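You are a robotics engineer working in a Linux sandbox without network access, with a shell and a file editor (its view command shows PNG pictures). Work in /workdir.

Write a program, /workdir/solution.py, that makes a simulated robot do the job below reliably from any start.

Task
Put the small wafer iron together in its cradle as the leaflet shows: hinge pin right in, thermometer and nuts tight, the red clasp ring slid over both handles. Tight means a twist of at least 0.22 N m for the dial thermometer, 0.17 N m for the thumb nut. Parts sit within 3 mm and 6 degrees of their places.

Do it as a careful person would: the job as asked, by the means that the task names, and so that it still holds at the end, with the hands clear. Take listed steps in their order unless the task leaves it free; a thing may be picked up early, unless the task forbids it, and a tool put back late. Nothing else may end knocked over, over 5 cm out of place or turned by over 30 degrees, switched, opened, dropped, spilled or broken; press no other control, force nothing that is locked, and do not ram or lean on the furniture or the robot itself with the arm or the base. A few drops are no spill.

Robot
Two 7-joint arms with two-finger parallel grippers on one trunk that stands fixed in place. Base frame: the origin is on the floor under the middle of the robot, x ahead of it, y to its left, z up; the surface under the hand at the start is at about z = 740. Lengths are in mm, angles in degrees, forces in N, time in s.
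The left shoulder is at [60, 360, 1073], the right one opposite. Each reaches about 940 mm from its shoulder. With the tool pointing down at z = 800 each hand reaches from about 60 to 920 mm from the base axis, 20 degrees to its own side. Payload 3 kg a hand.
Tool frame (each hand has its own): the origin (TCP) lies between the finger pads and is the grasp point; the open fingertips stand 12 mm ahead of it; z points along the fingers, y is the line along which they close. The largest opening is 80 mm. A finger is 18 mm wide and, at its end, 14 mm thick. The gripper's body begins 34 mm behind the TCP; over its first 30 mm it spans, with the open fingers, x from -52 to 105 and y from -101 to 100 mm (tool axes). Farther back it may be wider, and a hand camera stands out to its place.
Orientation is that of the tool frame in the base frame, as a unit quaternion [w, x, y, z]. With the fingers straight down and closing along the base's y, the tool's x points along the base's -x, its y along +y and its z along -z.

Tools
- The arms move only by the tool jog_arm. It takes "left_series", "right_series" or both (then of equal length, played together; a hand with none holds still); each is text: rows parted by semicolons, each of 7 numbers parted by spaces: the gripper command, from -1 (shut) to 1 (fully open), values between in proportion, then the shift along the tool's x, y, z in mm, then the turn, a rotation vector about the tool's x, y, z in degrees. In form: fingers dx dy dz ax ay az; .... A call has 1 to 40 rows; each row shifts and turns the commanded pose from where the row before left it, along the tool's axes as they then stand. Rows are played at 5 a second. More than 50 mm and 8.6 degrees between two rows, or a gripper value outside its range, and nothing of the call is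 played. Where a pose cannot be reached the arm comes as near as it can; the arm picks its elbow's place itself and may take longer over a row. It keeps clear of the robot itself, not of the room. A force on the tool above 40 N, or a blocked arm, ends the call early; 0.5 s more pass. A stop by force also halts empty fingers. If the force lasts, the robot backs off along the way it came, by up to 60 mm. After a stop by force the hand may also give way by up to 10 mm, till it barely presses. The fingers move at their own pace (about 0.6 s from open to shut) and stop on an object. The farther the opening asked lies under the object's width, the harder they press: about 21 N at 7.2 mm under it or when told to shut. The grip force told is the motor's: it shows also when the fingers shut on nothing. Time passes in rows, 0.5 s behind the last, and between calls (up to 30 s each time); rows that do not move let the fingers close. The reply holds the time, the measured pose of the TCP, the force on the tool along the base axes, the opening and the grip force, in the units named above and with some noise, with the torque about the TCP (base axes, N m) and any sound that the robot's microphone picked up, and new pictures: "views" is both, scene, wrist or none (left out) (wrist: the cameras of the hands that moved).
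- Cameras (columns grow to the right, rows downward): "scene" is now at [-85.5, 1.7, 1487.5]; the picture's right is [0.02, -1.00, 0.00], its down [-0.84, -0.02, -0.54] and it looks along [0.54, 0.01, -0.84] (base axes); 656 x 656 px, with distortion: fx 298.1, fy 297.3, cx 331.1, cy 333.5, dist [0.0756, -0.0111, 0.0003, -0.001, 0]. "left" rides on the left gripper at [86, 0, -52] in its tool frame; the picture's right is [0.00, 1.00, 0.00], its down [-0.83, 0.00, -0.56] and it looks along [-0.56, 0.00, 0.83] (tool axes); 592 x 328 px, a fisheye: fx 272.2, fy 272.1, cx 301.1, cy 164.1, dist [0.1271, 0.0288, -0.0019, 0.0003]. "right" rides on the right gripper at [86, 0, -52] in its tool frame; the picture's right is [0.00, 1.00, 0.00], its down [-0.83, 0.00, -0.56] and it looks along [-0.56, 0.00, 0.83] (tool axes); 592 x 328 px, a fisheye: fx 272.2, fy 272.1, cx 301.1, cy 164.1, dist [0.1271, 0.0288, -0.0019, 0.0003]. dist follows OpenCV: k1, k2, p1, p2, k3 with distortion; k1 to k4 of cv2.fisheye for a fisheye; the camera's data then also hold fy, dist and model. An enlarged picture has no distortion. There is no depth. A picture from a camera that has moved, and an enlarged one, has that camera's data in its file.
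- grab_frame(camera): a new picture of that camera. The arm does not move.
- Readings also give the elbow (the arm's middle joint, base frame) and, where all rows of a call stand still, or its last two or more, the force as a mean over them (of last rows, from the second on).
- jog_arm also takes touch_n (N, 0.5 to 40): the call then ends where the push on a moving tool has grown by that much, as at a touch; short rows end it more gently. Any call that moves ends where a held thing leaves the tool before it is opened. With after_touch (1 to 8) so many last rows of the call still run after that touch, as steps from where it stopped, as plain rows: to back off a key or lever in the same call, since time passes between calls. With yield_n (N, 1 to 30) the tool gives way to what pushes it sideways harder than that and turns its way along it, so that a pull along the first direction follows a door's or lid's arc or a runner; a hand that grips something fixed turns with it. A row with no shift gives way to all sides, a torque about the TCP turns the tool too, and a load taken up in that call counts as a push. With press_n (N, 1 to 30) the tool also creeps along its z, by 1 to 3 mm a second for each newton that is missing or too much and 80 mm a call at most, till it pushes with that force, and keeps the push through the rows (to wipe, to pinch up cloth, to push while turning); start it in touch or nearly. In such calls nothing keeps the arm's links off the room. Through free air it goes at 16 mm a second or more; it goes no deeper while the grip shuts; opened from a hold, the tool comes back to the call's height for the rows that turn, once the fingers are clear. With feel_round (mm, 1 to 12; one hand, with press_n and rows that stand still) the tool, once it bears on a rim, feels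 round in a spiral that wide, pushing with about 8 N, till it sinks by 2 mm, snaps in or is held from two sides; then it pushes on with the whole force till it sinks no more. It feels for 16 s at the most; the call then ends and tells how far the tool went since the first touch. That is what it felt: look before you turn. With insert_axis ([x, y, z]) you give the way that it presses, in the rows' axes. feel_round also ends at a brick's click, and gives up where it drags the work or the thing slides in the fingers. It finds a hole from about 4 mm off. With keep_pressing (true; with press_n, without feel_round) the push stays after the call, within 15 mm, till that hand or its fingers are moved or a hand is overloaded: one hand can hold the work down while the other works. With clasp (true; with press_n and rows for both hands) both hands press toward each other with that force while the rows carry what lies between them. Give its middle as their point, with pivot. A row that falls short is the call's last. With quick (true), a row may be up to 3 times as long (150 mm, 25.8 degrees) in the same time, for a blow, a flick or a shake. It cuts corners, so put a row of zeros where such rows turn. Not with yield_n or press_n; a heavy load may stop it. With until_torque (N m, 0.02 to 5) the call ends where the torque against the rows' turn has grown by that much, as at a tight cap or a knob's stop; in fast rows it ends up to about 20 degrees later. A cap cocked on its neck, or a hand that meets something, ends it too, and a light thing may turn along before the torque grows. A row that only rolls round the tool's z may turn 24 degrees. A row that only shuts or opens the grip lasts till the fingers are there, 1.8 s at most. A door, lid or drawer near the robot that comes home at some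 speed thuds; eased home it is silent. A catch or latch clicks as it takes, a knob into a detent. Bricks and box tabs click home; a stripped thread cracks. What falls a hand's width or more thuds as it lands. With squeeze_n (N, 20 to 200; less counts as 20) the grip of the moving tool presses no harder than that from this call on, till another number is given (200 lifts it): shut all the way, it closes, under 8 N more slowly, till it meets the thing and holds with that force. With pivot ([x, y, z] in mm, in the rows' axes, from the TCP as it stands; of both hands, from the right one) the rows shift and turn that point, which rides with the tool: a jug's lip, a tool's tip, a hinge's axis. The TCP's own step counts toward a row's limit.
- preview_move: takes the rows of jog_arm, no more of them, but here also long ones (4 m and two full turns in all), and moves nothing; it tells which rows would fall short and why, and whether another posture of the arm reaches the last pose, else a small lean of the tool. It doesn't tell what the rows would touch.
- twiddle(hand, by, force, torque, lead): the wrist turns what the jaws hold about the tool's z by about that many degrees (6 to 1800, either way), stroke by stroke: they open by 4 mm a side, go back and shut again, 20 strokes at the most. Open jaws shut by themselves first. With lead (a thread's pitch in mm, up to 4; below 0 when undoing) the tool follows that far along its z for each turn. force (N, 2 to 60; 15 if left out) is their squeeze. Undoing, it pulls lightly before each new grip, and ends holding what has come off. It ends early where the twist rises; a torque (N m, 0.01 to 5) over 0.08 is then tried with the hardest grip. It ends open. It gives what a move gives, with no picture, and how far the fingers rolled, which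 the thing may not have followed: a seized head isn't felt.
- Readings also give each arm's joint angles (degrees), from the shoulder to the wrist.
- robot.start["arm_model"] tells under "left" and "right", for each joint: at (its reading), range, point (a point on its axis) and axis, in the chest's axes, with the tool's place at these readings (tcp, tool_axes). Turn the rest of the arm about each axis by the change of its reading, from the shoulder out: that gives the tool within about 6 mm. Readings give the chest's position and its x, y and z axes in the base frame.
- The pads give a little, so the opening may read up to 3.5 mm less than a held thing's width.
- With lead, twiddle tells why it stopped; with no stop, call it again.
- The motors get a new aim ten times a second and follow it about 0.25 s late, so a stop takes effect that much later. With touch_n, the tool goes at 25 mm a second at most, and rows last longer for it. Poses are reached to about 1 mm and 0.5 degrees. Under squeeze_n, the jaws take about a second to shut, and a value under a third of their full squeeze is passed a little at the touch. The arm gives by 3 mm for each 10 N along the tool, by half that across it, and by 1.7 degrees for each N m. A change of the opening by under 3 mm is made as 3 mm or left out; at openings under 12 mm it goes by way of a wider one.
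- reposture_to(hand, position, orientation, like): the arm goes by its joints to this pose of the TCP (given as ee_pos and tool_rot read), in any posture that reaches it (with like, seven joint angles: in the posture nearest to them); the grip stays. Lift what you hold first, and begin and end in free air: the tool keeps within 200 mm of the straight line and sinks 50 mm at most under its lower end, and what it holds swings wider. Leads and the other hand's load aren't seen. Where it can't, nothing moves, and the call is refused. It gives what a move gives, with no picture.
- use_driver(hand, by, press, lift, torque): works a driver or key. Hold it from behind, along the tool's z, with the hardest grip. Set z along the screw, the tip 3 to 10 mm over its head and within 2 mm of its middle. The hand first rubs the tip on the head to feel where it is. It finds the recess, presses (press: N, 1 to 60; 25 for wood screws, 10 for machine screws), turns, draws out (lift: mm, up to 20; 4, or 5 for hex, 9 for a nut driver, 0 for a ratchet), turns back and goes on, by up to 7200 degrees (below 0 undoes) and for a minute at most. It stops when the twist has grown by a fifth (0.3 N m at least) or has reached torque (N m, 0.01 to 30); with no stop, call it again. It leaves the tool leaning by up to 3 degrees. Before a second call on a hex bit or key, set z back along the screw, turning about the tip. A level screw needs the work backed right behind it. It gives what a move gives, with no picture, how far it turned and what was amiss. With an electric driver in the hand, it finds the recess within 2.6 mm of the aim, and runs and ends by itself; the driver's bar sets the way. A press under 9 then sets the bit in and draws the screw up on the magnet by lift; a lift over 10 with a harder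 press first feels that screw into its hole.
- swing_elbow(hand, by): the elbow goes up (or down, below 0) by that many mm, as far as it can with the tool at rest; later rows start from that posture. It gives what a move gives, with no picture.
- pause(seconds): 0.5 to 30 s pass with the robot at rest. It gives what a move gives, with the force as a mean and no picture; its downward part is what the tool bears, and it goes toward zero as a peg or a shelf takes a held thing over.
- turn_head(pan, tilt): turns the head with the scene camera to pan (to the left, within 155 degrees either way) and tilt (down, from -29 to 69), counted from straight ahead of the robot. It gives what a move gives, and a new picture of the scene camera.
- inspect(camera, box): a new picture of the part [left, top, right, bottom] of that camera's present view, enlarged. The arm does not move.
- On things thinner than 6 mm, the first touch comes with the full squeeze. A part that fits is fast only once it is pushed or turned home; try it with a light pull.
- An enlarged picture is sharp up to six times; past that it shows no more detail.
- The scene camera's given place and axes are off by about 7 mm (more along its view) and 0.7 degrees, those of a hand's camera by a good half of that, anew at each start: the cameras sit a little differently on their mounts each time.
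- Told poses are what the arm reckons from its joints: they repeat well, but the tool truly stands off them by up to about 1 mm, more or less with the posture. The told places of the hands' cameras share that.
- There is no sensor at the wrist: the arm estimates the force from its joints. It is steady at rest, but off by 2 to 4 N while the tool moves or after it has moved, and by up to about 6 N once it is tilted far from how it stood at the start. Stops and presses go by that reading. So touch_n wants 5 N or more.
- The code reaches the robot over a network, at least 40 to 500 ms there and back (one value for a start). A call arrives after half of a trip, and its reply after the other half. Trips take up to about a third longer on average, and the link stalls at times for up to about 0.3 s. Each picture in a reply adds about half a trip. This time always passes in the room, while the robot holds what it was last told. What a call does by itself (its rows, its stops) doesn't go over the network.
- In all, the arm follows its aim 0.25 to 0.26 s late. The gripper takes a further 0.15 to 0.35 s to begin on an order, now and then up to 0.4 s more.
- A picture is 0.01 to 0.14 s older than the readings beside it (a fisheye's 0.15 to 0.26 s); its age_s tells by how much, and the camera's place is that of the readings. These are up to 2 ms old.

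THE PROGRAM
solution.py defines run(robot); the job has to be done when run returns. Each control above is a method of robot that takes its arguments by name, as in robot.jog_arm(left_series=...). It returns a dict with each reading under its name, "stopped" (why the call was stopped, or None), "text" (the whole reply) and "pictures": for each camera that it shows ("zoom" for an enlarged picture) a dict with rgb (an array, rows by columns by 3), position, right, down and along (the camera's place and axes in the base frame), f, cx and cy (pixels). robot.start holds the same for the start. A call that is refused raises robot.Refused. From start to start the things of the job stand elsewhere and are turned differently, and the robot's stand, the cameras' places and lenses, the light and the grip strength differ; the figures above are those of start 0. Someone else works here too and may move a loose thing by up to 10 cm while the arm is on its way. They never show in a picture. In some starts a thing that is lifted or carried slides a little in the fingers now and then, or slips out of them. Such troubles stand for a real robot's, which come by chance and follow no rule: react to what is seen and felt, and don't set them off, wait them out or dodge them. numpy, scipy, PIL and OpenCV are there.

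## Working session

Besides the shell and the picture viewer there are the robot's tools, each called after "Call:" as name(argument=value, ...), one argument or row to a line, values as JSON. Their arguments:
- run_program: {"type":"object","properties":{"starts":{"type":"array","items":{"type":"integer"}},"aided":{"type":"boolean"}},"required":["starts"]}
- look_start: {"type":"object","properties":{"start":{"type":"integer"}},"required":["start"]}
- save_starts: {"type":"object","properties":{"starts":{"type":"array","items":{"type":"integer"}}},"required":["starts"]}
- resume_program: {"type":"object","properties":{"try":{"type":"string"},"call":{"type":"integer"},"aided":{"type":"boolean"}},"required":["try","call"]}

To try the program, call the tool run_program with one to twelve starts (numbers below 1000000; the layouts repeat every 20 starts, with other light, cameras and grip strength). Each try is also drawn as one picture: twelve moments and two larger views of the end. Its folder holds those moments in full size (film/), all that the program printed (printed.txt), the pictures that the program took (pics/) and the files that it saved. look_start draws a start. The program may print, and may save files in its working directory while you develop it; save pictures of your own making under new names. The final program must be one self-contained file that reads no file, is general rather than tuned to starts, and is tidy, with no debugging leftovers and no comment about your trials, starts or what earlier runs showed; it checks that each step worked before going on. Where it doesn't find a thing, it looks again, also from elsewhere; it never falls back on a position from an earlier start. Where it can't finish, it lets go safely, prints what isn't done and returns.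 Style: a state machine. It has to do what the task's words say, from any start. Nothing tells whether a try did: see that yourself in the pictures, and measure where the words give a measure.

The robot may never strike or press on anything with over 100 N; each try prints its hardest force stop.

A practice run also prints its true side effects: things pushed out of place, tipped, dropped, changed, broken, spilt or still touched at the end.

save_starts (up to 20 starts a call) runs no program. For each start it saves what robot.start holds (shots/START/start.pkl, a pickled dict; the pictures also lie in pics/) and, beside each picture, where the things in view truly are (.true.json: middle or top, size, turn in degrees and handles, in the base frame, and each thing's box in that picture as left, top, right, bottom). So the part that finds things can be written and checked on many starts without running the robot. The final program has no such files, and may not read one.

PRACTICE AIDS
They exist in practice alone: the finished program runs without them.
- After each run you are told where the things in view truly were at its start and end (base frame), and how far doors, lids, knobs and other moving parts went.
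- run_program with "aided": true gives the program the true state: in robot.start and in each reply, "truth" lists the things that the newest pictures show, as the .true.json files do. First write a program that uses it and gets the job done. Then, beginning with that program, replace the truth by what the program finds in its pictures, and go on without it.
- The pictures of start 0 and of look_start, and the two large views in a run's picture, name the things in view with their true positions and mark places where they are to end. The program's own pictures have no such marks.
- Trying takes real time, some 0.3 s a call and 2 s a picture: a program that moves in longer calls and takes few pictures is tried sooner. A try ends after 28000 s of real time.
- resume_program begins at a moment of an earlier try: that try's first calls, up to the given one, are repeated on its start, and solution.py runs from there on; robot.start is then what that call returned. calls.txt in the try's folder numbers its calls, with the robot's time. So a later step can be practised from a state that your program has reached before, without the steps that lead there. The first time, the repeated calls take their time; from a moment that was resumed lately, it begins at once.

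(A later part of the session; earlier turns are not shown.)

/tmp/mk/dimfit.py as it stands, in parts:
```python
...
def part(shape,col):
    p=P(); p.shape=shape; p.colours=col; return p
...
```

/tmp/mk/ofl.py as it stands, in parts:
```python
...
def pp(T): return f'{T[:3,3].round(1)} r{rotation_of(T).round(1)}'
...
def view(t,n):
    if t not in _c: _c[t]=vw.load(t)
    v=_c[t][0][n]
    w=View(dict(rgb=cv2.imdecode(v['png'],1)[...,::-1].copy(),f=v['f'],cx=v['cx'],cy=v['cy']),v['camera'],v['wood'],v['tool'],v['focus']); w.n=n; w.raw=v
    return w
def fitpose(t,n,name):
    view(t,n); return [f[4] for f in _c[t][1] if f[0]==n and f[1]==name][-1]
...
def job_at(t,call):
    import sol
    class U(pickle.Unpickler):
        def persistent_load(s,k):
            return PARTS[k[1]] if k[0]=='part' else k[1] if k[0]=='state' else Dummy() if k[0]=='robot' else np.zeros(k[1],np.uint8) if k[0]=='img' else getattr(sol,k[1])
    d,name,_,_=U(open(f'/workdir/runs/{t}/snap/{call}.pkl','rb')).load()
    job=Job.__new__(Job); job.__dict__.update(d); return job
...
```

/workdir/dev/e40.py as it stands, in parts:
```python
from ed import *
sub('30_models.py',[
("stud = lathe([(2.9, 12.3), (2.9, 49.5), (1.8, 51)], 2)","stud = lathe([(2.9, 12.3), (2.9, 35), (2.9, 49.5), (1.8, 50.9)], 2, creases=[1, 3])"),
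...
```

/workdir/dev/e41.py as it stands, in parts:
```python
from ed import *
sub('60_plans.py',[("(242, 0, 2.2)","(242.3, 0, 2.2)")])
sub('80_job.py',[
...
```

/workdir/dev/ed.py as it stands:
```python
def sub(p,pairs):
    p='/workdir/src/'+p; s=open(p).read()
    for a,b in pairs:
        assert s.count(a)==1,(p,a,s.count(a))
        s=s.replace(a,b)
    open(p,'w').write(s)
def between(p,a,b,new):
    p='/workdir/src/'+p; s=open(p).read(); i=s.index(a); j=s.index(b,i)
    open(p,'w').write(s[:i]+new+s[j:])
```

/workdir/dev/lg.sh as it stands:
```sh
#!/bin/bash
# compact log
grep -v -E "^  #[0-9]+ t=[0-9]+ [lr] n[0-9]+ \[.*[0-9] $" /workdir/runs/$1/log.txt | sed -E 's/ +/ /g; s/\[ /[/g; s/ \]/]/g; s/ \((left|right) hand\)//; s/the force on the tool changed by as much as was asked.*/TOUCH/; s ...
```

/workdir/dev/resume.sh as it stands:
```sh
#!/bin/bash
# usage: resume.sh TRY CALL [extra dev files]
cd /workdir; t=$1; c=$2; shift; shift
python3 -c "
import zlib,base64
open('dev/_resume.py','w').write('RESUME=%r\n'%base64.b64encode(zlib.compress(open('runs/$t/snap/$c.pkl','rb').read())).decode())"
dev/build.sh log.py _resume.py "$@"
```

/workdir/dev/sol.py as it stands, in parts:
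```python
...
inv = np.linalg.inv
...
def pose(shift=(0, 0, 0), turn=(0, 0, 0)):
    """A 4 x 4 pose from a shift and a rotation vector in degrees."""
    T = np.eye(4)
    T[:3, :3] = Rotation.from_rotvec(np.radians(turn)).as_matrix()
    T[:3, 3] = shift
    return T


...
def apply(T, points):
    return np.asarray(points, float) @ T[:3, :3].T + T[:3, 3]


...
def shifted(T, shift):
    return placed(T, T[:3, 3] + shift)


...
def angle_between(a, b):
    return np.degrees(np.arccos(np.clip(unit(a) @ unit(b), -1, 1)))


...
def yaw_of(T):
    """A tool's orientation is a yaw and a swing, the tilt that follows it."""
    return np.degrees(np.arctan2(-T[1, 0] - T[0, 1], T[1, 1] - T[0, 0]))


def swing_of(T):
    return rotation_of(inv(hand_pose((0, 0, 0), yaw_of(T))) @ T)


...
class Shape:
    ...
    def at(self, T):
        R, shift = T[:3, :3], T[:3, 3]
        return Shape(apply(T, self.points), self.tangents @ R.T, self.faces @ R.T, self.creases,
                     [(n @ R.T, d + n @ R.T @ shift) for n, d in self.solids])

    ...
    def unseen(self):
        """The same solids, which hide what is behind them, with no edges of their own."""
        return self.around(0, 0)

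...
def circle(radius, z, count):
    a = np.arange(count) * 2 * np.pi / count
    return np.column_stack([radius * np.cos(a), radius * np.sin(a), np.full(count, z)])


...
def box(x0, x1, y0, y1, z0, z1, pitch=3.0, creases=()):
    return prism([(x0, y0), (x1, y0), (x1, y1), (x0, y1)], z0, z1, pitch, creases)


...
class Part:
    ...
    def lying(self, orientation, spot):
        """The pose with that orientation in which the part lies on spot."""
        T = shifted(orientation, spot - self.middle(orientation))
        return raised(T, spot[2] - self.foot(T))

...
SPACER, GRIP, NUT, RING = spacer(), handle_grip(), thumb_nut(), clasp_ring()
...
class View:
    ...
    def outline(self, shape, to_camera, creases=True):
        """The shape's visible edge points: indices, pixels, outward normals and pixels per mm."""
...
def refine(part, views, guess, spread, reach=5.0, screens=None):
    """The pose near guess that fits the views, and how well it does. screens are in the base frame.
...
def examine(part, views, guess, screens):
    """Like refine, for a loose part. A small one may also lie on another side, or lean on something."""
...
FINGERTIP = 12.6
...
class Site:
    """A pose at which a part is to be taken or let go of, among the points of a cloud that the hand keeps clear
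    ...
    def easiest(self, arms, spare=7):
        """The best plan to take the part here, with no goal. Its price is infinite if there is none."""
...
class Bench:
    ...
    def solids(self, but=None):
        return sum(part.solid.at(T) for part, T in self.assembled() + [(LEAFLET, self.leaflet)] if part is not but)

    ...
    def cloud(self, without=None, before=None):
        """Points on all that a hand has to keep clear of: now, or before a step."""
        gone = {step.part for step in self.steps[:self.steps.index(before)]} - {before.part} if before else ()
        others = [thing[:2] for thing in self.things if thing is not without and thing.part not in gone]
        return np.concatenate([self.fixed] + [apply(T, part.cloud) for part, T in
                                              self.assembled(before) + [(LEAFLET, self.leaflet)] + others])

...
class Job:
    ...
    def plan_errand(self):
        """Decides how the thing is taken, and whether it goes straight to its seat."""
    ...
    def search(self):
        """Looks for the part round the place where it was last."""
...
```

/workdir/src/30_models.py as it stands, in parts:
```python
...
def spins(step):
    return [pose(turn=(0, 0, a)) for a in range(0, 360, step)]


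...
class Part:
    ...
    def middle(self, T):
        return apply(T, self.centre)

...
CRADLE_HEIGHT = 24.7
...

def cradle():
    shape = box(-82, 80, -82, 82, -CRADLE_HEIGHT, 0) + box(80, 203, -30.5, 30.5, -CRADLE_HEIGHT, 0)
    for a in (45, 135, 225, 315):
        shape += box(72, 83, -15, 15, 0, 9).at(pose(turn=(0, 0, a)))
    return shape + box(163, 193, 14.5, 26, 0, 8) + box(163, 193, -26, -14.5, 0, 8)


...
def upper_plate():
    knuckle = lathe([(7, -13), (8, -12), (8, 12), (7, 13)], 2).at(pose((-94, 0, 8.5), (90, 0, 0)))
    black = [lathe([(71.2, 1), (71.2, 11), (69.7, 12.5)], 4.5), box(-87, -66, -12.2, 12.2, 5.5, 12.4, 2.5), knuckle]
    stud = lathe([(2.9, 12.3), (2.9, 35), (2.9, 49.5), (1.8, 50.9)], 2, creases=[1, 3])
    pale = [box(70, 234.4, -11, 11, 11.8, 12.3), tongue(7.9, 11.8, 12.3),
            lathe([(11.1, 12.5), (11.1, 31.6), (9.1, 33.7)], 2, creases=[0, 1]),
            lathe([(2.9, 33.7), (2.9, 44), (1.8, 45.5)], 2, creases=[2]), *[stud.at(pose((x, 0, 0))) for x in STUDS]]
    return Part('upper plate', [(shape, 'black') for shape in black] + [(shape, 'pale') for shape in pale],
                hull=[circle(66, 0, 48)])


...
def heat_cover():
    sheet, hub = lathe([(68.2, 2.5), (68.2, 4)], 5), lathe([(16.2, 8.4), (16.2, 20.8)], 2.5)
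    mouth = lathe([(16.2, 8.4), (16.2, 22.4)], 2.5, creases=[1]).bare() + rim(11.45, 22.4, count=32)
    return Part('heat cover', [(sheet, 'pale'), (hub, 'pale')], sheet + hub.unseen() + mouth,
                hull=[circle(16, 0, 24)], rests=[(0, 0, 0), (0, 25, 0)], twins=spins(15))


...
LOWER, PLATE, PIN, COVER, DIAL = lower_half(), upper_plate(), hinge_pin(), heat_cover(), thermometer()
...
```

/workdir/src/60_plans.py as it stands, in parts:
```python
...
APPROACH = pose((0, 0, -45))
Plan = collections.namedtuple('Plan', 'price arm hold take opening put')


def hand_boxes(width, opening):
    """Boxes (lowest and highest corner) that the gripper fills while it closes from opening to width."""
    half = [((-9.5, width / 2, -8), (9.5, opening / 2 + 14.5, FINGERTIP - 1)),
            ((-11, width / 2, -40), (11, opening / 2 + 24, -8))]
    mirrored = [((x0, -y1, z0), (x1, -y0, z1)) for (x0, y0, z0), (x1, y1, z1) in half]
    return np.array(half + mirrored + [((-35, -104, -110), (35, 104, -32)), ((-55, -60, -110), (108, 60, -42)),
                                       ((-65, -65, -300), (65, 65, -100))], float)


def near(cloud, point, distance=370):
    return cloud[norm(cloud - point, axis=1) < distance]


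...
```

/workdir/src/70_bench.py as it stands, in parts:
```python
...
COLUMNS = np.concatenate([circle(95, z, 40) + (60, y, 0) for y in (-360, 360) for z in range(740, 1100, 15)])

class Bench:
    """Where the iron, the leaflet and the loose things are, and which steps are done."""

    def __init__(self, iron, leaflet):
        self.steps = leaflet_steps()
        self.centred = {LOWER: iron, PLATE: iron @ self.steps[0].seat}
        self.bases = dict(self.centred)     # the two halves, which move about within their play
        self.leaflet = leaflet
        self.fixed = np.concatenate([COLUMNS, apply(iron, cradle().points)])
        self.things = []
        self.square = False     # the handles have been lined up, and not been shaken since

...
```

```bash
cd /workdir/dev; cat > t2.py <<'EOF'
from ed import *
sub('30_models.py',[("""def cradle():
    shape = box(-82, 80, -82, 82, -CRADLE_HEIGHT, 0) + box(80, 203, -30.5, 30.5, -CRADLE_HEIGHT, 0)
""","""def cradle_block(z0, z1):
    return box(-82, 80, -82, 82, z0, z1) + box(80, 203, -30.5, 30.5, z0, z1)


def cradle():
    shape = cradle_block(-CRADLE_HEIGHT, 0)
""")])
sub('70_bench.py',[("""        self.fixed = np.concatenate([COLUMNS, apply(iron, cradle().points)])
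""","""        self.fixed = np.concatenate([COLUMNS, apply(iron, CRADLE_WALLS)])
"""),("""

class Bench:""","""CRADLE_WALLS = sum(cradle_block(z - 4, z) for z in (0, -8, -16)).points


class Bench:""")])
sub('60_plans.py',[("[((-35, -104, -110), (35, 104, -32)), ((-55, -60, -110), (108, 60, -42)),","[((-26, -104, -110), (26, 104, -32)), ((-55, -34, -110), (108, 34, -41)),")])
EOF
python3 t2.py; grep -n "CRADLE_WALLS" -B3 -A3 ../src/70_bench.py | head -20; cd ..; dev/build.sh; cd dev
sed -i 's/    if not hasattr(b,.fixed.): b.fixed=.*/    b.fixed=np.concatenate([COLUMNS,apply(b.centred[LOWER],CRADLE_WALLS)])/' h6.py; cat h6.py
cat > t1.py <<'EOF'
from ofl import *
for t,c in (('039_start208',384),('039_start200',539)):
    job=job_at(t,c); b=job.bench
    b.fixed=np.concatenate([COLUMNS,apply(b.centred[LOWER],CRADLE_WALLS)])
    print(t,job.step.part.name,job.thing.part.name,np.round(apply(inv(b.bases[LOWER]),job.thing.part.middle(job.thing.pose)),1),job.thing.pose[:3,2])
    for a in job.arms: a.mishaps=[]
    t0=time.time()
    try:
        job.plan_errand(); p=job.plan
        print(p.arm.side,round(p.price,1),p.opening,pp(p.take),yaw_of(p.take),swing_of(p.take),job.spot is not None,time.time()-t0)
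    except Exception as e: print(e)
EOF
python3 t1.py;  cd ..; dev/lg.sh 039_start200 160 | grep -v '^ plan\|^ fit\|^ stock' | sed -n '/call 539/,$p' | head -12
```

```text
5-Thing = collections.namedtuple('Thing', 'part pose trust')
6-FLAT = [6, 6, 0, 0, 0, 10]
7-COLUMNS = np.concatenate([circle(95, z, 40) + (60, y, 0) for y in (-360, 360) for z in range(740, 1100, 15)])
8:CRADLE_WALLS = sum(cradle_block(z - 4, z) for z in (0, -8, -16)).points
9-
10-
11-class Bench:
--
16-        self.centred = {LOWER: iron, PLATE: iron @ self.steps[0].seat}
17-        self.bases = dict(self.centred)     # the two halves, which move about within their play
18-        self.leaflet = leaflet
19:        self.fixed = np.concatenate([COLUMNS, apply(iron, CRADLE_WALLS)])
20-        self.things = []
21-        self.square = False     # the handles have been lined up, and not been shaken since
22-
MAXTROUBLE=8
_drive6=drive
def drive(job,state,until=None):
    first=job.step
    return _drive6(job,state,lambda job,state: first.done and state.__name__=='choose')
def HOOK(job,state):
    b=job.bench
    b.fixed=np.concatenate([COLUMNS,apply(b.centred[LOWER],CRADLE_WALLS)])
    return state
039_start208 spacer spacer [134.  -45.4 -19.8] [-0.  0.  1.]
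no hand can take the spacer
039_start200 thumb nut thumb nut [216.2 -26.3 -18.6] [ 0. -0.  1.]
no hand can take the thumb nut
== measure thumb nut (call 539)
 best thumb nut [125, 126] [568.6 -143. 747.] z [-0.01 0.01 1.] 0.84 of [0.84 0.84 0.84] 
!! trouble no hand can take the thumb nut
== recover thumb nut (call 548)
== search thumb nut (call 550)
== choose thumb nut (call 553)
== measure thumb nut (call 553)
 best thumb nut [129, 130] [568.9 -142.8 745.8] z [-0.02 0. 1.] 0.89 of [0.88 0.88 0.87] 
!! trouble no hand can take the thumb nut
== recover thumb nut (call 562)
== search thumb nut (call 564)
== choose thumb nut (call 567)
```

```bash
cd /workdir/dev; cat > t1.py <<'EOF'
from ofl import *
import sol,sys
def variant(body):
    def hb(width, opening):
        half = [((-9.5, width / 2, -8), (9.5, opening / 2 + 14.5, FINGERTIP - 1)),
            ((-11, width / 2, -40), (11, opening / 2 + 24, -8))]
        mirrored = [((x0, -y1, z0), (x1, -y0, z1)) for (x0, y0, z0), (x1, y1, z1) in half]
        return np.array(half + mirrored + body+[((-65, -65, -300), (65, 65, -100))], float)
    return hb
V={'old':[((-35, -104, -110), (35, 104, -32)), ((-55, -60, -110), (108, 60, -42))],
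'mid':[((-26, -104, -110), (26, 104, -32)), ((-55, -34, -110), (108, 34, -41))],
'fine':[((-22,-103,-110),(22,103,-33.5)),((-54,-24,-110),(30,24,-41)),((30,-15,-110),(84,15,-52)),((84,-15,-110),(110,15,-43))],
'finer':[((-21,-103,-110),(21,103,-34)),((-54,-23,-110),(30,23,-42)),((30,-7,-110),(76,7,-66)),((75,-14,-110),(110,14,-52)),((84,-14,-110),(104,14,-44))]}
job=job_at('039_start200',539); b=job.bench
b.fixed=np.concatenate([COLUMNS,apply(b.centred[LOWER],CRADLE_WALLS)]); b.things=[]
for a in job.arms: a.mishaps=[]
I=b.centred[LOWER]
part=NUT
pts=[(x,y) for x in range(96,250,15) for y in (-20,-32,-44,-52,-60,-75,-95) if (x>217 or y<-43) ]+[(x,y) for x in range(-80,90,30) for y in (-95,-103,-115)]
name=sys.argv[1]
sol.hand_boxes=variant(V[name]); cloud=b.cloud(); out={}; t0=time.time()
for x,y in pts:
    T=part.lying(np.eye(4),np.r_[apply(I,(x,y,0))[:2],740])
    out[x,y]=Site(part,T,cloud).easiest(job.arms).price
print(name,np.mean([np.isfinite(v) for v in out.values()]),np.mean([v<8 for v in out.values()]),time.time()-t0)
for y in sorted({p[1] for p in pts},reverse=True):
    print(f'{y:5}',' '.join(f'{out[x,y]:4.0f}' if (x,y) in out else '    ' for x in sorted({p[0] for p in pts})))
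EOF
(python3 t1.py old; python3 t1.py fine) > /tmp/a.txt & (python3 t1.py mid; python3 t1.py finer) > /tmp/b.txt; wait; cat /tmp/a.txt /tmp/b.txt
```

```text
old 0.8701298701298701 0.8311688311688312 42.41029477119446
  -20                                                                             inf    8
  -32                                                                               6    6
  -44                                inf  inf  inf  inf    7    7    7    6    6    6    6
  -52                                inf  inf   11    6    6    6    6    6    6    6    4
  -60                                inf  inf    6    6    4    4    4    4    4    3    3
  -75                                inf    9    3    3    3    3    3    3    3    3    1
  -95    1    5    5    5    5    5    1    1    1    1    1    1    1    1    0    0    0
 -103    1    3    3    3    3    1                                                       
 -115    0    1    1    1    1    1                                                       
fine 0.8831168831168831 0.8701298701298701 42.516889333724976
  -20                                                                             inf    6
  -32                                                                               6    4
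  -44                                inf  inf  inf  inf    7    7    7    6    6    5    3
  -52                                inf  inf    6    6    6    5    6    6    6    3    3
  -60                                inf  inf    3    5    4    4    4    4    3    3    2
  -75                                  3    8    3    3    3    3    3    3    3    1    1
  -95    1    5    5    5    5    5    1    1    1    1    0    0    0    0    0    0    0
 -103    1    1    1    1    1    1                                                       
 -115    0    1    1    1    1    1                                                       
mid 0.8701298701298701 0.8441558441558441 42.9503858089447
  -20                                                                             inf    9
  -32                                                                               6    6
  -44                                inf  inf  inf  inf    7    7    7    6    6    6    6
  -52                                inf  inf    6    6    6    6    6    6    6    6    4
  -60                                inf  inf    6    6    4    4    4    4    4    4    3
  -75                                inf    8    3    3    3    3    3    3    3    3    1
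  -95    1    5    5    5    5    5    1    1    1    1    0    0    0    0    0    0    0
 -103    1    1    1    1    1    1                                                       
 -115    0    1    1    1    1    1                                                       
finer 0.8961038961038961 0.8831168831168831 38.94628405570984
  -20                                                                             inf    6
  -32                                                                               6    3
  -44                                inf  inf  inf    8    7    5    5    4    3    3    3
  -52                                inf  inf    6    5    5    2    2    3    3    2    2
  -60                                inf  inf    3    4    3    4    4    4    3    3    1
  -75                                  3    5    3    3    3    3    3    3    3    1    1
  -95    1    5    5    5    5    5    1    1    1    0    0    0    0    0    0    0    0
 -103    1    1    1    1    1    1                                                       
 -115    0    1    1    1    1    1                                                       
```

```bash
cd /workdir/dev; cat > t2.py <<'EOF'
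from ed import *
between('60_plans.py',"def hand_boxes(","def near(",'''def hand_boxes(width, opening):
    """Boxes (lowest and highest corner) that the gripper fills while it closes from opening to width."""
    finger = [((-9.5, width / 2, -8), (9.5, opening / 2 + 14.5, FINGERTIP - 1)),
              ((-11, width / 2, -40), (11, opening / 2 + 24, -8))]
    return np.array(finger + [((x0, -y1, z0), (x1, -y0, z1)) for (x0, y0, z0), (x1, y1, z1) in finger] + BODY, float)


''')
sub('60_plans.py',[("""Plan = collections""","""BODY = [((-22, -103, -110), (22, 103, -33.5)), ((-54, -24, -110), (31, 24, -42)),       # palm
        ((31, -8, -110), (75, 8, -65)), ((75, -15, -110), (110, 15, -43.5)),            # camera on its bracket
        ((-65, -65, -300), (65, 65, -100))]                                             # wrist
Plan = collections""")])
sub('30_models.py',[("hull=[circle(66, 0, 48)])","hull=[circle(66, 0, 48), circle(50, 12.5, 24), circle(30, 12.5, 16)])"),
("hull=[circle(16, 0, 24)], rests=[(0, 0, 0), (0, 25, 0)], twins=spins(15))","hull=[circle(16, 0, 24), circle(33, 4, 16), circle(50, 4, 24)], rests=[(0, 0, 0), (0, 25, 0)],\n                twins=spins(15))")])
EOF
python3 t2.py; cd ..; dev/build.sh; cd dev; grep -n "cloud" ../src/40_views.py; sed -i 's/^sol.hand_boxes=variant(V\[name\]); /pass; /' t1.py; python3 t1.py now
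```

```text
53:        pixels = self.project(apply(T, part.cloud))
64:    def covered(self, clouds, margin):
65:        """Where the hulls of the point clouds show, widened by margin pixels."""
67:        for cloud in clouds:
68:            cloud = cloud[apply(inv(self.camera), cloud)[:, 2] > 20]
69:            if len(cloud):
70:                cv2.fillConvexPoly(mask, cv2.convexHull(np.int32(self.project(cloud))), 1)
now 0.8831168831168831 0.8701298701298701 37.44529318809509
  -20                                                                             inf    6
  -32                                                                               6    3
  -44                                inf  inf  inf  inf    7    5    5    5    3    3    3
  -52                                inf  inf    6    6    6    3    3    3    4    3    3
  -60                                inf  inf    3    5    3    4    4    4    3    3    1
  -75                                  3    8    3    3    3    3    3    3    3    1    1
  -95    1    5    5    5    5    5    1    1    1    1    0    0    0    0    0    0    0
 -103    1    1    1    1    1    1                                                       
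 -115    0    1    1    1    1    1                                                       
```

```bash
cd /workdir; cat src/40_views.py
```

```text
# ---------------------------------------------------------------- pictures

def log_tones(rgb, floor):
    """Lightness, warmth and redness of a picture."""
    red, green, blue = cv2.split(np.log(cv2.GaussianBlur(rgb.astype(np.float32), (0, 0), 0.8) + floor))
    return cv2.merge([(red + green + blue) / 3, red - blue, red - green])


def wood_tone(rgb):
    """The tone of the table top, which fills much of the picture."""
    tones = log_tones(rgb, 8)[::4, ::4].reshape(-1, 3)
    tones = tones[tones[:, 1] > 0.75 * np.percentile(tones[:, 1], 90)]
    return np.median(tones[tones[:, 0] > np.percentile(tones[:, 0], 30)], 0)


def disc(radius):
    return cv2.getStructuringElement(cv2.MORPH_ELLIPSE, (2 * round(radius) + 1,) * 2)


class View:
    """An enlarged picture and the pose of the camera that took it."""

    def __init__(self, picture, camera, wood, tool=None, focus=1.0):
        self.rgb = picture['rgb']
        self.f = picture['f'] * focus
        self.centre = np.array([picture['cx'], picture['cy']])
        self.camera, self.tool = camera, tool
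        self.eye = camera[:3, 3]
        self.tones = log_tones(self.rgb, 30) * np.float32([1, 1.5, 1.5])
        light, warmth, redness = cv2.split(log_tones(self.rgb, 8) - wood)
        red = (redness > 0.45) & (redness > 0.7 * warmth)
        self.masks = dict(black=(light < -0.75) & (warmth < -0.17), pale=(light >= -0.75) & (warmth < -0.27),
                          brass=(warmth > 0.38) & ~red, red=red,
                          brown=(light < -0.42) & (abs(warmth) < 0.2) & (redness > 0.03 + 0.3 * warmth))

    def mask(self, colours):
        return np.any([self.masks[colour] for colour in colours.split()], 0)

    def pixels(self, points, to_camera):
        q = apply(to_camera, points)
        return q[..., :2] / np.maximum(q[..., 2:], 1.0) * self.f + self.centre

    def project(self, points):
        return self.pixels(points, inv(self.camera))

    def inside(self, pixels, margin=4):
        return ((pixels > margin) & (pixels < len(self.rgb) - 1 - margin)).all(-1)

    def shows(self, part, T, blocked=None):
        """The share of the part that lies within the picture and not where it is blocked."""
        pixels = self.project(apply(T, part.cloud))
        columns, rows = np.int32(pixels[self.inside(pixels)]).T
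        return (len(rows) - (0 if blocked is None else blocked[rows, columns].sum())) / len(pixels)

    def on_level(self, pixel, z):
        ray = self.camera[:3, :3] @ np.r_[(pixel - self.centre) / self.f, 1]
        return self.eye + ray * (z - self.eye[2]) / ray[2]

    def scale_at(self, point):
        return self.f / max(apply(inv(self.camera), point)[2], 1.0)

    def covered(self, clouds, margin):
        """Where the hulls of the point clouds show, widened by margin pixels."""
        mask = np.zeros(self.rgb.shape[:2], np.uint8)
        for cloud in clouds:
            cloud = cloud[apply(inv(self.camera), cloud)[:, 2] > 20]
            if len(cloud):
                cv2.fillConvexPoly(mask, cv2.convexHull(np.int32(self.project(cloud))), 1)
        return cv2.dilate(mask, disc(margin)) > 0

    def outline(self, shape, to_camera, creases=True):
        """The shape's visible edge points: indices, pixels, outward normals and pixels per mm."""
        index = shape.visible(inv(to_camera)[:3, 3], creases)
        index = index[self.inside(self.pixels(shape.points[index], to_camera))]
        points = shape.points[index]
        pixels = self.pixels(points, to_camera)
        normals = unit(self.pixels(points + 0.1 * shape.tangents[index], to_camera) - pixels)[:, ::-1] * [1, -1]
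        outward = self.pixels(points + 0.1 * shape.faces[index].sum(1), to_camera) - pixels
        normals[(normals * outward).sum(1) < 0] *= -1
        return index, pixels, normals, self.f / apply(to_camera, points)[:, 2]

    @staticmethod
    def profiles(image, pixels, normals, steps):
        """The image along each normal, smoothed across it."""
        total = 0
        for aside in (-2, 0, 2):
            xy = (pixels + aside * normals[:, ::-1] * [1, -1])[:, None] + normals[:, None] * steps[:, None]
            total = total + cv2.remap(image, xy.astype(np.float32), None, cv2.INTER_LINEAR,
                                      borderMode=cv2.BORDER_REPLICATE)
        return total / 3

    def edges_near(self, pixels, normals, reach, colours=None):
        """Offset to the likeliest edge along each normal within reach pixels, and its clarity.
        With colours, an edge is where these colours end."""
        steps = np.arange(-int(reach) - 2, int(reach) + 2.1, 0.5)
        if colours:
            mask = cv2.GaussianBlur(self.mask(colours).astype(np.float32), (0, 0), 1.2)
            profile = self.profiles(mask, pixels, normals, steps)
            slope = np.maximum(profile[:, :-4] - profile[:, 4:], 0) / 4
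        else:
            profile = self.profiles(self.tones, pixels, normals, steps)
            slope = norm(profile[:, 4:] - profile[:, :-4], axis=2)
        before, here, after = slope[:, :-2], slope[:, 1:-1], slope[:, 2:]
        steps = steps[3:-3]
        merit = (here >= before) * (here > after) * np.sqrt(here) * np.exp(-1.4 * (steps / reach) ** 2)
        best = np.arange(len(pixels)), merit.argmax(1)
        a, b, c = before[best], here[best], after[best]
        offset = steps[best[1]] + 0.25 * np.clip((a - c) / np.minimum(a - 2 * b + c, -1e-9), -2, 2)
        return offset, np.clip((b - 0.025) / 0.08, 0, 1) * (merit[best] > 0)


def adjust(part, views, to_camera, spread, reach, screens=0):
    """Finds the parameters, each expected within its spread of zero, with which
    to_camera(parameters, view) lays the part on the views: first on the borders of its colours,
    from reach mm away, then on all edges. screens are shapes in the part's frame that hide some of it.
    Gives the parameters with the share of the outline that fits."""
    spread = np.maximum(spread, 1e-4)
    x = np.zeros(len(spread))
    toppled = part.showing(views[0].camera @ to_camera(x, views[0])) is part.toppled
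    while reach > 0.45:
        shape = screens + (part.edges if reach < 2 or toppled else part.painted)
        gaps, weights, slopes, blur = [], [], [], []
        for view in views:
            index, pixels, normals, scale = view.outline(shape, to_camera(x, view), creases=reach < 2)
            if len(index) == 0:
                continue
            offset, clarity = view.edges_near(pixels, normals, max(3, reach * np.median(scale)),
                                              part.colours if reach >= 2 else None)
            moved = [view.pixels(shape.points[index], to_camera(x + step, view)) - pixels
                     for step in 0.01 * np.eye(len(x))]
            slopes.append(np.einsum('knj,nj->nk', moved, normals) * 100 / scale[:, None])
            gaps.append(offset / scale)
            weights.append(clarity)
            blur.append(np.maximum(0.3, 1 / scale))
        if not gaps:
            return x, 0.0
        gaps, weights, slopes, blur = map(np.concatenate, (gaps, weights, slopes, blur))
        step = np.zeros(len(x))
        for _ in range(6):
            miss = gaps - slopes @ step
            trust = weights / (1 + (miss / np.maximum(0.3 * reach, 0.5 * blur)) ** 2) / (2 * blur) ** 2
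            step = np.linalg.solve(slopes.T @ (slopes * trust[:, None]) + np.diag(spread ** -2),
                                   slopes.T @ (trust * gaps) - x / spread ** 2)
        x += step
        reach *= 0.75
    return x, float(np.mean(weights / (1 + ((gaps - slopes @ step) / blur) ** 4)))


def refine(part, views, guess, spread, reach=5.0, screens=None):
    """The pose near guess that fits the views, and how well it does. screens are in the base frame.
    The arm's readings err a little, so the views may be shifted a little against each other."""
    def to_camera(x, view):
        slack = np.r_[0, 0, 0, x[6:]].reshape(-1, 3)
        return inv(view.camera) @ shifted(nudged(guess, x[:6]), slack[views.index(view)] - slack.mean(0))

    x, match = adjust(part, views, to_camera, np.r_[spread, [0.3] * 3 * len(views[1:])], reach,
                      screens.unseen().at(inv(guess)) if screens else 0)
    return nudged(guess, x[:6]), match


def examine(part, views, guess, screens):
    """Like refine, for a loose part. A small one may also lie on another side, or lean on something."""
    spread = [8, 8, 5, 12, 12, 12] if part.radius < 40 else [8, 8, 3, 3, 3, 8]
    fits = [refine(part, views, guess, spread, reach, screens) for reach in (8, 4, 1.9)]
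    if part.small:
        middle = part.middle(max(fits, key=lambda fit: fit[1])[0])
        ways = [way for rest in part.rests for way in ways_to_lie(part, rest)[::2]]
        ways += [pose(turn=tilt * heading(a)) @ guess for tilt in (25, 50) for a in range(0, 360, 45)]
        fits += [refine(part, views, shifted(way, middle - part.middle(way)), spread, 4, screens) for way in ways]
    fits.sort(key=lambda fit: -fit[1])
    finalists = [T for T, _ in fits[:3]]
    if part is NUT:     # its two faces differ in the mouth of the hole alone
        finalists.append(finalists[0] @ pose(2 * NUT.centre, (180, 0, 0)))
    return max(fits[:1] + [refine(part, views, T, spread, 1.9, screens) for T in finalists], key=lambda fit: fit[1])


def fit_camera(views, iron):
    """The hand camera's mount and focal scale, and the iron's pose, from views of the lower half."""
    def to_camera(x, view):
        slack = x[13:].reshape(-1, 3)[views.index(view)]
        camera = shifted(view.tool, slack) @ MOUNT @ pose(x[6:9], x[9:12])
        return np.diag([1 + x[12] / 100] * 2 + [1, 1]) @ inv(camera) @ nudged(iron, x[:6])

    spread = [20, 20, 0.7, 0.1, 0.1, 4] + [4, 4, 7] + [0.4] * 3 + [0.7] + [0.3] * 3 * len(views)
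    x, match = adjust(LOWER, views, to_camera, spread, 25)
    return MOUNT @ pose(x[6:9], x[9:12]), 1 + x[12] / 100, nudged(iron, x[:6]), match


def likeness(part, view, unknown, poses, play):
    """Shifts each pose over its level, by about play mm at most, till the part's colours overlap the view's
    best; pixels that are unknown do not count. Gives the best overlap and its pose."""
    middle = np.mean([part.middle(T) for T in poses], 0)
    half = 24 if part.radius < 100 else 56
    zoom = half / (1.2 * part.radius * view.scale_at(middle))
    warp = np.column_stack([zoom * np.eye(2), 1.8 * half - zoom * view.project(middle)])

    def patch(mask):
        return cv2.warpAffine(np.float32(mask), warp, (int(3.6 * half),) * 2)

    def overlap(image, stencil):
        return cv2.matchTemplate(image, np.float32(stencil), cv2.TM_CCORR)

    colours = part.colours.split()
    known, seen = patch(~unknown), [patch(view.masks[colour] & ~unknown) for colour in colours]
    clutter = patch(view.mask('black pale ' + part.colours) & ~unknown)
    best = 0.0, poses[0]
    for T in poses:
        paint = np.zeros((2 * half, 2 * half), np.uint8)
        for shape, colour in part.showing(T):
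            corners = (view.project(apply(T, shape.points)) - view.project(part.middle(T))) * zoom + half
            cv2.fillConvexPoly(paint, cv2.convexHull(np.int32(corners * 8)), 1 + colours.index(colour), shift=3)
        around = (cv2.dilate(paint, disc(4)) > 0) & (cv2.dilate(paint, disc(1)) == 0)
        hits = sum(overlap(image, paint == k + 1) for k, image in enumerate(seen))
        filled = hits / np.maximum(overlap(known, paint > 0), 0.5 * np.count_nonzero(paint))
        spilt = overlap(clutter, around) / np.maximum(overlap(known, around), 1)
        start = zoom * view.project(part.middle(T)) + warp[:, 2] - half
        allowed = cv2.circle(np.zeros(filled.shape, np.uint8), np.int32(start.round()).tolist(),
                             round(play * half / 1.2 / part.radius), 1, -1)
        _, score, _, corner = cv2.minMaxLoc(filled * (1 - spilt) * allowed)
        if score > best[0]:
            pixel = (np.add(corner, half) - warp[:, 2]) / zoom
            best = score, shifted(T, view.on_level(pixel, part.middle(T)[2]) - part.middle(T))
    return best


def ways_to_lie(part, rest):
    """Orientations that cover how the part may lie on a level top with one of its rests."""
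    span = 1 if part.round and abs(rest[2, 2]) > 0.99 else 360 if len(part.twins) in (1, 24) else 180
    return [pose(turn=(0, 0, yaw)) @ rest for yaw in range(0, span, 15 if part.radius < 70 else 4)]


def spot(part, view, unknown, level_at):
    """The places in the view where the part seems to lie, best first, each with its likeness."""
    scale = view.scale_at(view.on_level(view.centre, TABLE))
    shape, colour = max(part.pieces, key=lambda piece: np.prod(np.ptp(piece[0].points, axis=0) + 2))
    sides = np.sort(np.ptp(shape.points, axis=0))
    mask = np.uint8(view.masks[colour] & ~unknown)
    if part.radius < 40:
        mask = cv2.morphologyEx(mask, cv2.MORPH_TOPHAT, np.ones((round(2.6 * part.radius * scale) | 1,) * 2))
    mask = cv2.morphologyEx(mask, cv2.MORPH_OPEN, disc(max(1, 0.8 * scale)))
    _, _, stats, centroids = cv2.connectedComponentsWithStats(mask)
    found = []
    for area, centroid in zip(stats[1:, 4], centroids[1:]):
        point = view.on_level(centroid, TABLE + 10)
        if 0.15 < area / view.scale_at(point) ** 2 / (sides[1] * sides[2]) < 3 and 150 < point[0] < 1100:
            level = level_at(point)
            seed = (shape.points.min(0) + shape.points.max(0)) / 2
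            for rest in part.rests:
                poses = [part.lying(T, np.r_[0, 0, level]) for T in ways_to_lie(part, rest)]
                poses = [shifted(T, view.on_level(centroid, apply(T, seed)[2]) - apply(T, seed)) for T in poses]
                found.append(likeness(part, view, unknown, poses, 25))
    return sorted(found, key=lambda entry: -entry[0])


def track(part, view, centred, last, screens):
    """Like refine, for a half of the iron, which is mostly hidden. It may have slid and swung within its
    play round the pose centred, but is most likely where it was last."""
    shape = screens.unseen() + part.edges.at(last)
    index, _, normals, scale = view.outline(shape, inv(view.camera))
    if len(index) < 20:
        return last, 0.0
    points, across = apply(inv(last), shape.points[index]), np.array([-0.6, 0.6]) * np.median(scale)

    def contrast(x, y, swing):
        T = centred @ pose(HINGE + (x, y, 0), (0, 0, np.degrees(swing / 300))) @ pose(-HINGE)
        moved = apply(T, points)
        sides = view.profiles(view.tones, view.project(moved), normals, across)
        likely = 1 - norm(moved - shape.points[index], axis=1).mean() / 150
        return np.minimum(norm(sides[:, 0] - sides[:, 1], axis=1), 0.25).mean() * likely, T

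    most = 8 if part.name == LOWER.name else 16
    shifts = itertools.product(range(-3, 4), range(-4, 5), range(-most, most + 1))
    best = max(itertools.starmap(contrast, shifts), key=lambda entry: entry[0])[1]
    return refine(part, [view], best, [1, 1, 0.5, 0.1, 0.1, 0.3], 1.5, screens)
```

```bash
cd /workdir; dev/resume.sh 039_start208 375 h6.py; ls runs/039_start204/snap | sort -n | tr '\n' ' ' | cut -c 400-900; dev/lg.sh 039_start204 160 | grep -v '^ plan\|^ fit\|^ stock' | sed -n '/call 5[78]/,$p' | head -20
```

```text
pkl 308.pkl 311.pkl 317.pkl 320.pkl 321.pkl 330.pkl 333.pkl 337.pkl 340.pkl 349.pkl 357.pkl 361.pkl 364.pkl 373.pkl 380.pkl 389.pkl 394.pkl 395.pkl 404.pkl 411.pkl 414.pkl 418.pkl 421.pkl 430.pkl 437.pkl 445.pkl 448.pkl 449.pkl 458.pkl 465.pkl 468.pkl 472.pkl 475.pkl 484.pkl 491.pkl 497.pkl 500.pkl 501.pkl 510.pkl 517.pkl 520.pkl 524.pkl 527.pkl 536.pkl 543.pkl 550.pkl 551.pkl 556.pkl 557.pkl 560.pkl 566.pkl 569.pkl 570.pkl 579.pkl 586.pkl 589.pkl 593.pkl 596.pkl 605.pkl 612.pkl 619.pkl 620.pkl 6
== choose hinge pin (call 570)
== measure thumb nut (call 570)
 best thumb nut [138, 139] [466.1 -61.8 745.1] z [-0.01 -0. 1.] 0.84 of [0.83 0.83 0.83] 
== grasp thumb nut (call 579)
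 #584 t=1418 l n13 {'touch_n': 8} [462.2 -62.9 756.3] err [-0.23 -0.2 -0.41] [-0.2 -0.2 -0.1] F [-2.3 0. -0.3] J [56 37 -9 121 -27 17 89] w 36.5 0.1 
== carry thumb nut (call 586)
DROP thumb nut [499. -74. 848.]
!! trouble the part has slipped out of its hold
== recover thumb nut (call 589)
== search thumb nut (call 593)
== choose thumb nut (call 596)
== measure thumb nut (call 596)
 best thumb nut [143, 144] [498.6 -76.3 745.4] z [-0.01 0.01 1.] 0.85 of [0.83 0.83 0.83] 
== grasp thumb nut (call 605)
 #610 t=1469 l n13 {'touch_n': 8} [491.5 -78.2 758.4] err [-0.47 -0.61 0.16] [-0.2 0.3 -0.2] F [-4.2 0.9 0.8] J [28 43 21 111 -78 39 -54] w 36.1 0.1 
== carry thumb nut (call 612)
 gauge thumb nut [146] [0.1 -0.1 0.5] [-0. 0. -0.1] 0.72
 track upper plate [147] [-1.86 1.55 -0.02] [-0. -0. -1.17] 0.77 0.6s
== push thumb nut (call 619)
 #620 t=1491 l n20 {'touch_n': 7.0} [535.7 -87. 830.] err [0.25 -0.39 9.47] [-0.2 0.1 -0.2] F [-1.7 -0.4 0.1] J [34 51 20 78 -35 80 -26] w 21.8 22.1 stopped in 
```

Call:
resume_program(
  try="039_start208",
  call=375,
)

```text
start 208: the program ran to its end; ended at 979 s after 55 calls; force stops 0; side effects: none; picture: runs/044_start208/film.png
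truly, at the start (base frame, mm): upper baking plate middle [350.0, 230.0, 766.0], turned -87.0 degrees; hinge pin middle [360.0, -44.0, 756.0], turned -92.0 degrees; heat cover middle [579.0, 509.0, 751.0], turned -90.0 degrees; handle grip middle [562.0, -69.0, 747.0], turned -14.0 degrees; clasp ring middle [385.0, -332.0, 754.0], turned -178.0 degrees; heat spacer middle [477.0, 29.0, 745.0], turned -25.0 degrees; heat spacer middle [467.0, -135.0, 745.0], turned -115.0 degrees; dial thermometer middle [486.0, -240.0, 752.0], turned 91.0 degrees; thumb nut middle [368.0, -172.0, 754.0], turned 86.0 degrees; thumb nut middle [476.0, -327.0, 746.0], turned -106.0 degrees; small iron lower half middle [542.0, 95.0, 779.0], turned -90.0 degrees; leaflet middle [747.0, 140.0, 873.0], turned -93.0 degrees; iron parts board middle [362.0, -109.0, 746.0], turned -92.0 degrees
truly, at the end (base frame, mm): upper baking plate middle [540.0, 94.0, 801.0], turned -91.0 degrees; hinge pin middle [539.0, 269.0, 784.0], turned 91.0 degrees; heat cover middle [542.0, 175.0, 799.0], turned -124.0 degrees; handle grip middle [420.0, 486.0, 747.0], turned 0.0 degrees; clasp ring middle [385.0, -332.0, 754.0], turned -178.0 degrees; heat spacer middle [500.0, 41.0, 745.0], turned 89.0 degrees; heat spacer middle [538.0, 31.0, 793.0], turned -57.0 degrees; dial thermometer middle [541.0, 176.0, 822.0], turned 111.0 degrees; thumb nut middle [368.0, -172.0, 754.0], turned 86.0 degrees; thumb nut middle [476.0, -327.0, 746.0], turned -106.0 degrees; small iron lower half middle [542.0, 95.0, 779.0], turned -91.0 degrees; leaflet middle [747.0, 140.0, 873.0], turned -93.0 degrees; iron parts board middle [362.0, -109.0, 746.0], turned -92.0 degrees; gas knob middle [321.0, 735.0,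 768.0], turned -90.0 degrees; burner cup middle [417.0, 705.0, 766.0], turned -90.0 degrees; knob rest middle [327.0, 735.0, 746.0], turned -90.0 degrees
truly, parts that move: take-home box left back ear turns from 90 (shut) to 0 (open) degrees: 0 at the start, 0 to 0 on the way, 0 at the end; take-home box left lid wing turns from 90 (shut) to 0 (open) degrees: 0 at the start, 0 to 0 on the way, 0 at the end; take-home box left side turns from 90 (shut) to 0 (open) degrees: 0 at the start, 0 to 0 on the way, 0 at the end
[390] grasp: the fingers missed the spacer
```

```bash
cd /workdir; dev/lg.sh 044_start208 190 | grep -v '^ fit\|^ stock' | awk '!/^ plan/ || !s[$0]++' | cut -c1-190 | grep -v "^ plan spacer 0\.[0-9]s" | head -50
```

```text
== choose spacer (call 375)
 plan spacer 1.5s None
== measure spacer (call 375)
 plan spacer 1.8s left 11.3 open 30.8 take [489. 40. 761.] yaw 0 sw [0. -30.] put [532. 35. 807.] yaw -46 sw [-0. -30.]
 plan spacer 1.7s left 10.1 open 30.8 take [489. 40. 761.] yaw -180 sw [-0. 30.] put [423. 56. 759.] yaw -105 sw [0. 30.]
 best spacer [90, 91] [497.2 39.6 747.2] z [-0. 0.01 1.] 0.9 of [0.87 0.86 0.86] 
== grasp spacer (call 384)
 #389 t=895 l n13 {'touch_n': 8} [484.2 41.1 761.1] err [-0.71 0.64 0.52] [-0.4 -0.1 0.] F [-3. -1.1 0.5] J [86 47 -49 135 -44 -15 98] w 31.1 0.1 
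!! trouble the fingers missed the spacer
== recover spacer (call 390)
== survey spacer (call 394)
== choose spacer (call 401)
== measure spacer (call 401)
 best spacer [97, 98] [467. -135.2 745.6] z [0. -0. 1.] 0.81 of [0.8 0.8 0.8] 
== grasp spacer (call 412)
 #417 t=952 r n13 {'touch_n': 8} [467.5 -135.1 754.5] err [0.3 0.35 -0.47] [-0. -0. -0.2] F [-0.1 0.3 3.4] J [-102 -37 140 136 60 27 -43] w 30.9 0.1 
== carry spacer (call 419)
 gauge spacer [100] [1. 0.3 -0.] [0. 0.2 -0.] 0.36
 track upper plate [101] [-0.62 0.38 -0.1] [0.01 -0.01 -1.53] 0.89 0.4s
== push spacer (call 426)
 #427 t=975 r n36 {'touch_n': 7.0} [538.1 31.6 803.] err [0.25 -0.15 11.41] [0.2 -0. -0.1] F [-0.7 0.6 4.4] J [-106 -43 144 110 38 40 -74] w 15.8 37.5 stopped in row 31: TOUCH
== check spacer (call 429)
 track upper plate [102] [-0.72 0.47 0.04] [-0.01 -0. -1.43] 0.91 0.3s
 best spacer [102] [537.5 30.2 794.8] z [-0. -0.01 1.] 0.72 of [0.72 0.54 0.42] [2. 0.3]
== choose spacer (call 430)
```

```bash
cd /workdir/dev; python3 vw.py 044_start208 90-92 -c 3 -s 450; cat > t1.py <<'EOF'
from ofl import *
for t in ('044_start208','042_start208'):
    vs=[view(t,n) for n in (90,91)]
    P=np.array([500,41,745.])
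    print([ (v.eye-P).round() for v in vs], angle_between(vs[0].eye-P,vs[1].eye-P))
EOF
python3 t1.py; grep -h "best \(spacer\|thumb nut\|clasp ring\|thermometer\|hinge pin\|handle grip\|heat cover\) \[[0-9]*, " ../runs/038*/log.txt | python3 -c "
import sys,re,collections,numpy as np
d=collections.defaultdict(list)
for l in sys.stdin:
    m=re.search(r'best (.*?) \[.*?\] \[(.*?)\]',l); d[m[1]].append(float(m[2].split()[2]))
for k,v in d.items(): print(k,np.sort(v).round(1))
"
```

```text
[array([-63.,  90., 111.]), array([-102.,  -26.,  116.])] 46.13705431157506
[array([-58.,  84., 179.]), array([-128.,  -33.,   85.])] 52.260143126963584
spacer [744.6 744.8 744.8 744.8 744.9 744.9 745.  745.  745.1 745.1 745.1 745.1
 745.2 745.2 745.2 745.3 745.3 745.3 745.3 745.4 745.4 745.4 745.6 745.6
 745.9 746.  752.6 752.7 753.  753.2 753.3]
hinge pin [753.  753.7 754.7 754.9 755.2 755.2 755.3 755.3 755.4 755.5 755.5 755.6
 755.7 756.2]
heat cover [750.5 750.9 751.  751.  751.1 751.1 751.2 751.2 751.2 751.3 751.4 751.4]
thermometer [750.9 751.7 751.8 751.8 751.8 751.9 751.9 752.  752.  752.1 752.1 752.1
 752.2 752.3 752.4 753.2]
handle grip [746.3 746.3 746.3 746.5 746.5 746.7 746.8 746.8 746.8 746.9 746.9 747.2]
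thumb nut [745.3 745.7 745.7 745.8 750.  752.2 752.5 753.5 753.5 753.5 753.7 753.7
 753.8 753.9 753.9 753.9 754.  754.  754.1 754.2 754.3 754.3 754.5 754.8
 754.9]
clasp ring [746.7 747.4 752.9 753.1 753.1 753.1 753.3 753.3 753.4 753.8 761.  761. ]
```

View /tmp/m.png

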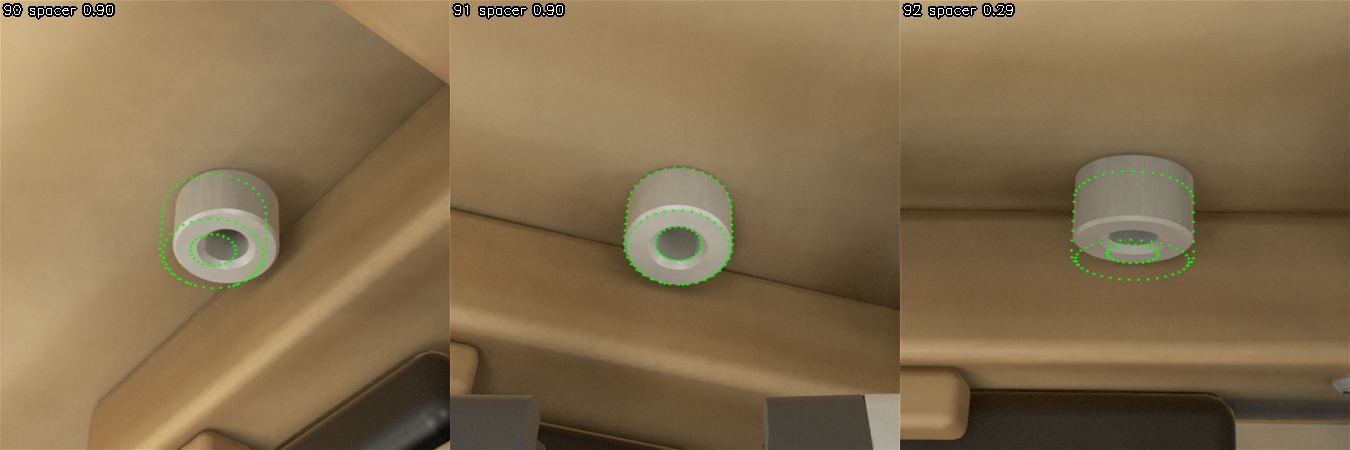

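```bash
cd /workdir/dev; cat > t1.py <<'EOF'
from ofl import *
import sol
t='044_start208'
vs=[view(t,n) for n in (90,91)]
T=fitpose(t,91,'spacer'); print(pp(T))
job=job_at('039_start208',384); b=job.bench
scr=b.solids()
for v in vs:
    print(len(v.outline(SPACER.edges.at(T),inv(v.camera))[0]),len(v.outline(scr.unseen()+SPACER.edges.at(T),inv(v.camera))[0]))
_adj=sol.adjust
def adj(*a,**k):
    x,m=_adj(*a,**k); print('   ',x,round(m,2)); return x,m
sol.adjust=adj
for G in (T,shifted(T,(2.5,0.5,-2.2))):
  for reach in (8,4,1.9):
    T2,m=refine(SPACER,vs,G,[8,8,5,12,12,12],reach,scr); print(reach,SPACER.middle(T2),m)
for v in vs:
    T2,m=refine(SPACER,[v],shifted(T,(2.5,0.5,-2.2)),[8,8,0.1,12,12,12],4,scr); print(SPACER.middle(T2),m)
EOF
python3 t1.py
```

```text
[497.2  39.5 742.2] r[-0.5 -0.1  0.6]
103 103
106 106
    [ 2.13  0.48 -1.96 -0.16 -1.38 -0.96 -0.17 -0.09 -0.1 ] 0.86
8 [499.2   40.08 745.26] 0.8607528482937897
    [ 2.2   0.4  -1.95 -1.14 -2.53 -2.61 -0.14 -0.1  -0.08] 0.79
4 [499.17  40.09 745.26] 0.7865916378957694
    [ 2.17  0.46 -1.96 -0.41 -1.99  0.27 -0.15 -0.09 -0.08] 0.8
1.9 [499.18  40.07 745.25] 0.7980095181516302
    [-0.36 -0.02  0.23 -0.12 -1.4  -1.66 -0.17 -0.09 -0.1 ] 0.86
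8 [499.2   40.07 745.25] 0.8620402478598186
    [-0.3  -0.07  0.23 -0.8  -2.31 -0.05 -0.14 -0.09 -0.08] 0.79
4 [499.18  40.08 745.25] 0.7918926209091952
    [-0.35 -0.    0.23 -0.06 -1.42  0.29 -0.17 -0.09 -0.1 ] 0.86
1.9 [499.21  40.08 745.24] 0.8600537906801697
    [-0.04 -0.47  0.01 -3.66 -2.15  2.36] 0.84
[499.45  39.93 745.01] 0.8414258271332185
    [-0.04  0.28  0.01  2.97 -5.16  1.78] 0.78
[499.19  40.1  745.  ] 0.7788467839825004
```

```bash
cd /workdir/dev; cat > t1.py <<'EOF'
from ofl import *
import sol
t='044_start208'
vs=[view(t,n) for n in (90,91)]
job=job_at(t,384); b=job.bench
print(pp(job.thing.pose))
scr=b.solids()
_ref=sol.refine
def ref(*a,**k):
    T,m=_ref(*a,**k); print('   ',SPACER.middle(T),T[:3,2],round(m,2)) if m>0.75 else 0; return T,m
sol.refine=ref
G=fitpose(t,89,'spacer'); 
G=shifted(np.eye(4),(499.5,40,740))
print(examine(SPACER,vs,G,scr)[1])
EOF
python3 t1.py; grep -n "def examine" -A16 log.py; grep -n "def refine" -A16 log.py;  grep -n "stock 89" ../runs/044_start208/log.txt
```

```text
[497.2  39.6 742.2] r[-0. -0.  0.]
40:def refine(part,views,guess,spread,reach=5.0,screens=None):
41-    if BATCH[0] is None or QUIET[0]: return _rf(part,views,guess,spread,reach,screens)
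42-    if part not in PARTS.values(): return _rf(part,views,guess,spread,reach,screens)
43-    QUIET[0]=1; T,m=_rf(part,views,guess,spread,reach,screens); QUIET[0]=0
44-    BATCH[0].append((m,T,part,views,screens)); return T,m
45-def batched(f):
46-    def g(self,*a):
47-        BATCH[0]=[]
48-        try: return f(self,*a)
49-        finally:
50-            B,BATCH[0]=BATCH[0],None
51-            if B:
52-                m,T,part,views,screens=max(B,key=lambda b:b[0])
53-                extra=np.round(self.way_to_go(T),1) if f.__name__=='locate' else ''
54-                log('    best',part.name,[v.n for v in views],part.middle(T).round(1),'z',T[:3,2].round(2),round(m,2),'of',np.round(sorted(b[0] for b in B)[::-1][1:4],2),extra)
55-                with open('fits.pkl','ab') as o:
56-                    for v in views: pickle.dump((v.n,part.name,m,v.outline(screens.unseen()+part.edges.at(T),inv(v.camera))[1].astype(np.float32),T),o)
5:    stock 89 0.3s handle grip(421,485 0.34) clasp ring(383,-332 0.89) thumb nut(473,-327 0.60) thumb nut(368,-172 0.32) parts board(362,-109 0.21) spacer(499,40 0.65) spacer(466,-136 0.63)Traceback (most recent call last):
  File "/workdir/dev/t1.py", line 12, in <module>
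    G=fitpose(t,89,'spacer');
  File "/workdir/dev/ofl.py", line 16, in fitpose
    view(t,n); return [f[4] for f in _c[t][1] if f[0]==n and f[1]==name][-1]
                      ~~~~~~~~~~~~~~~~~~~~~~~~~~~~~~~~~~~~~~~~~~~~~~~~~~^^^^
IndexError: list index out of range
```

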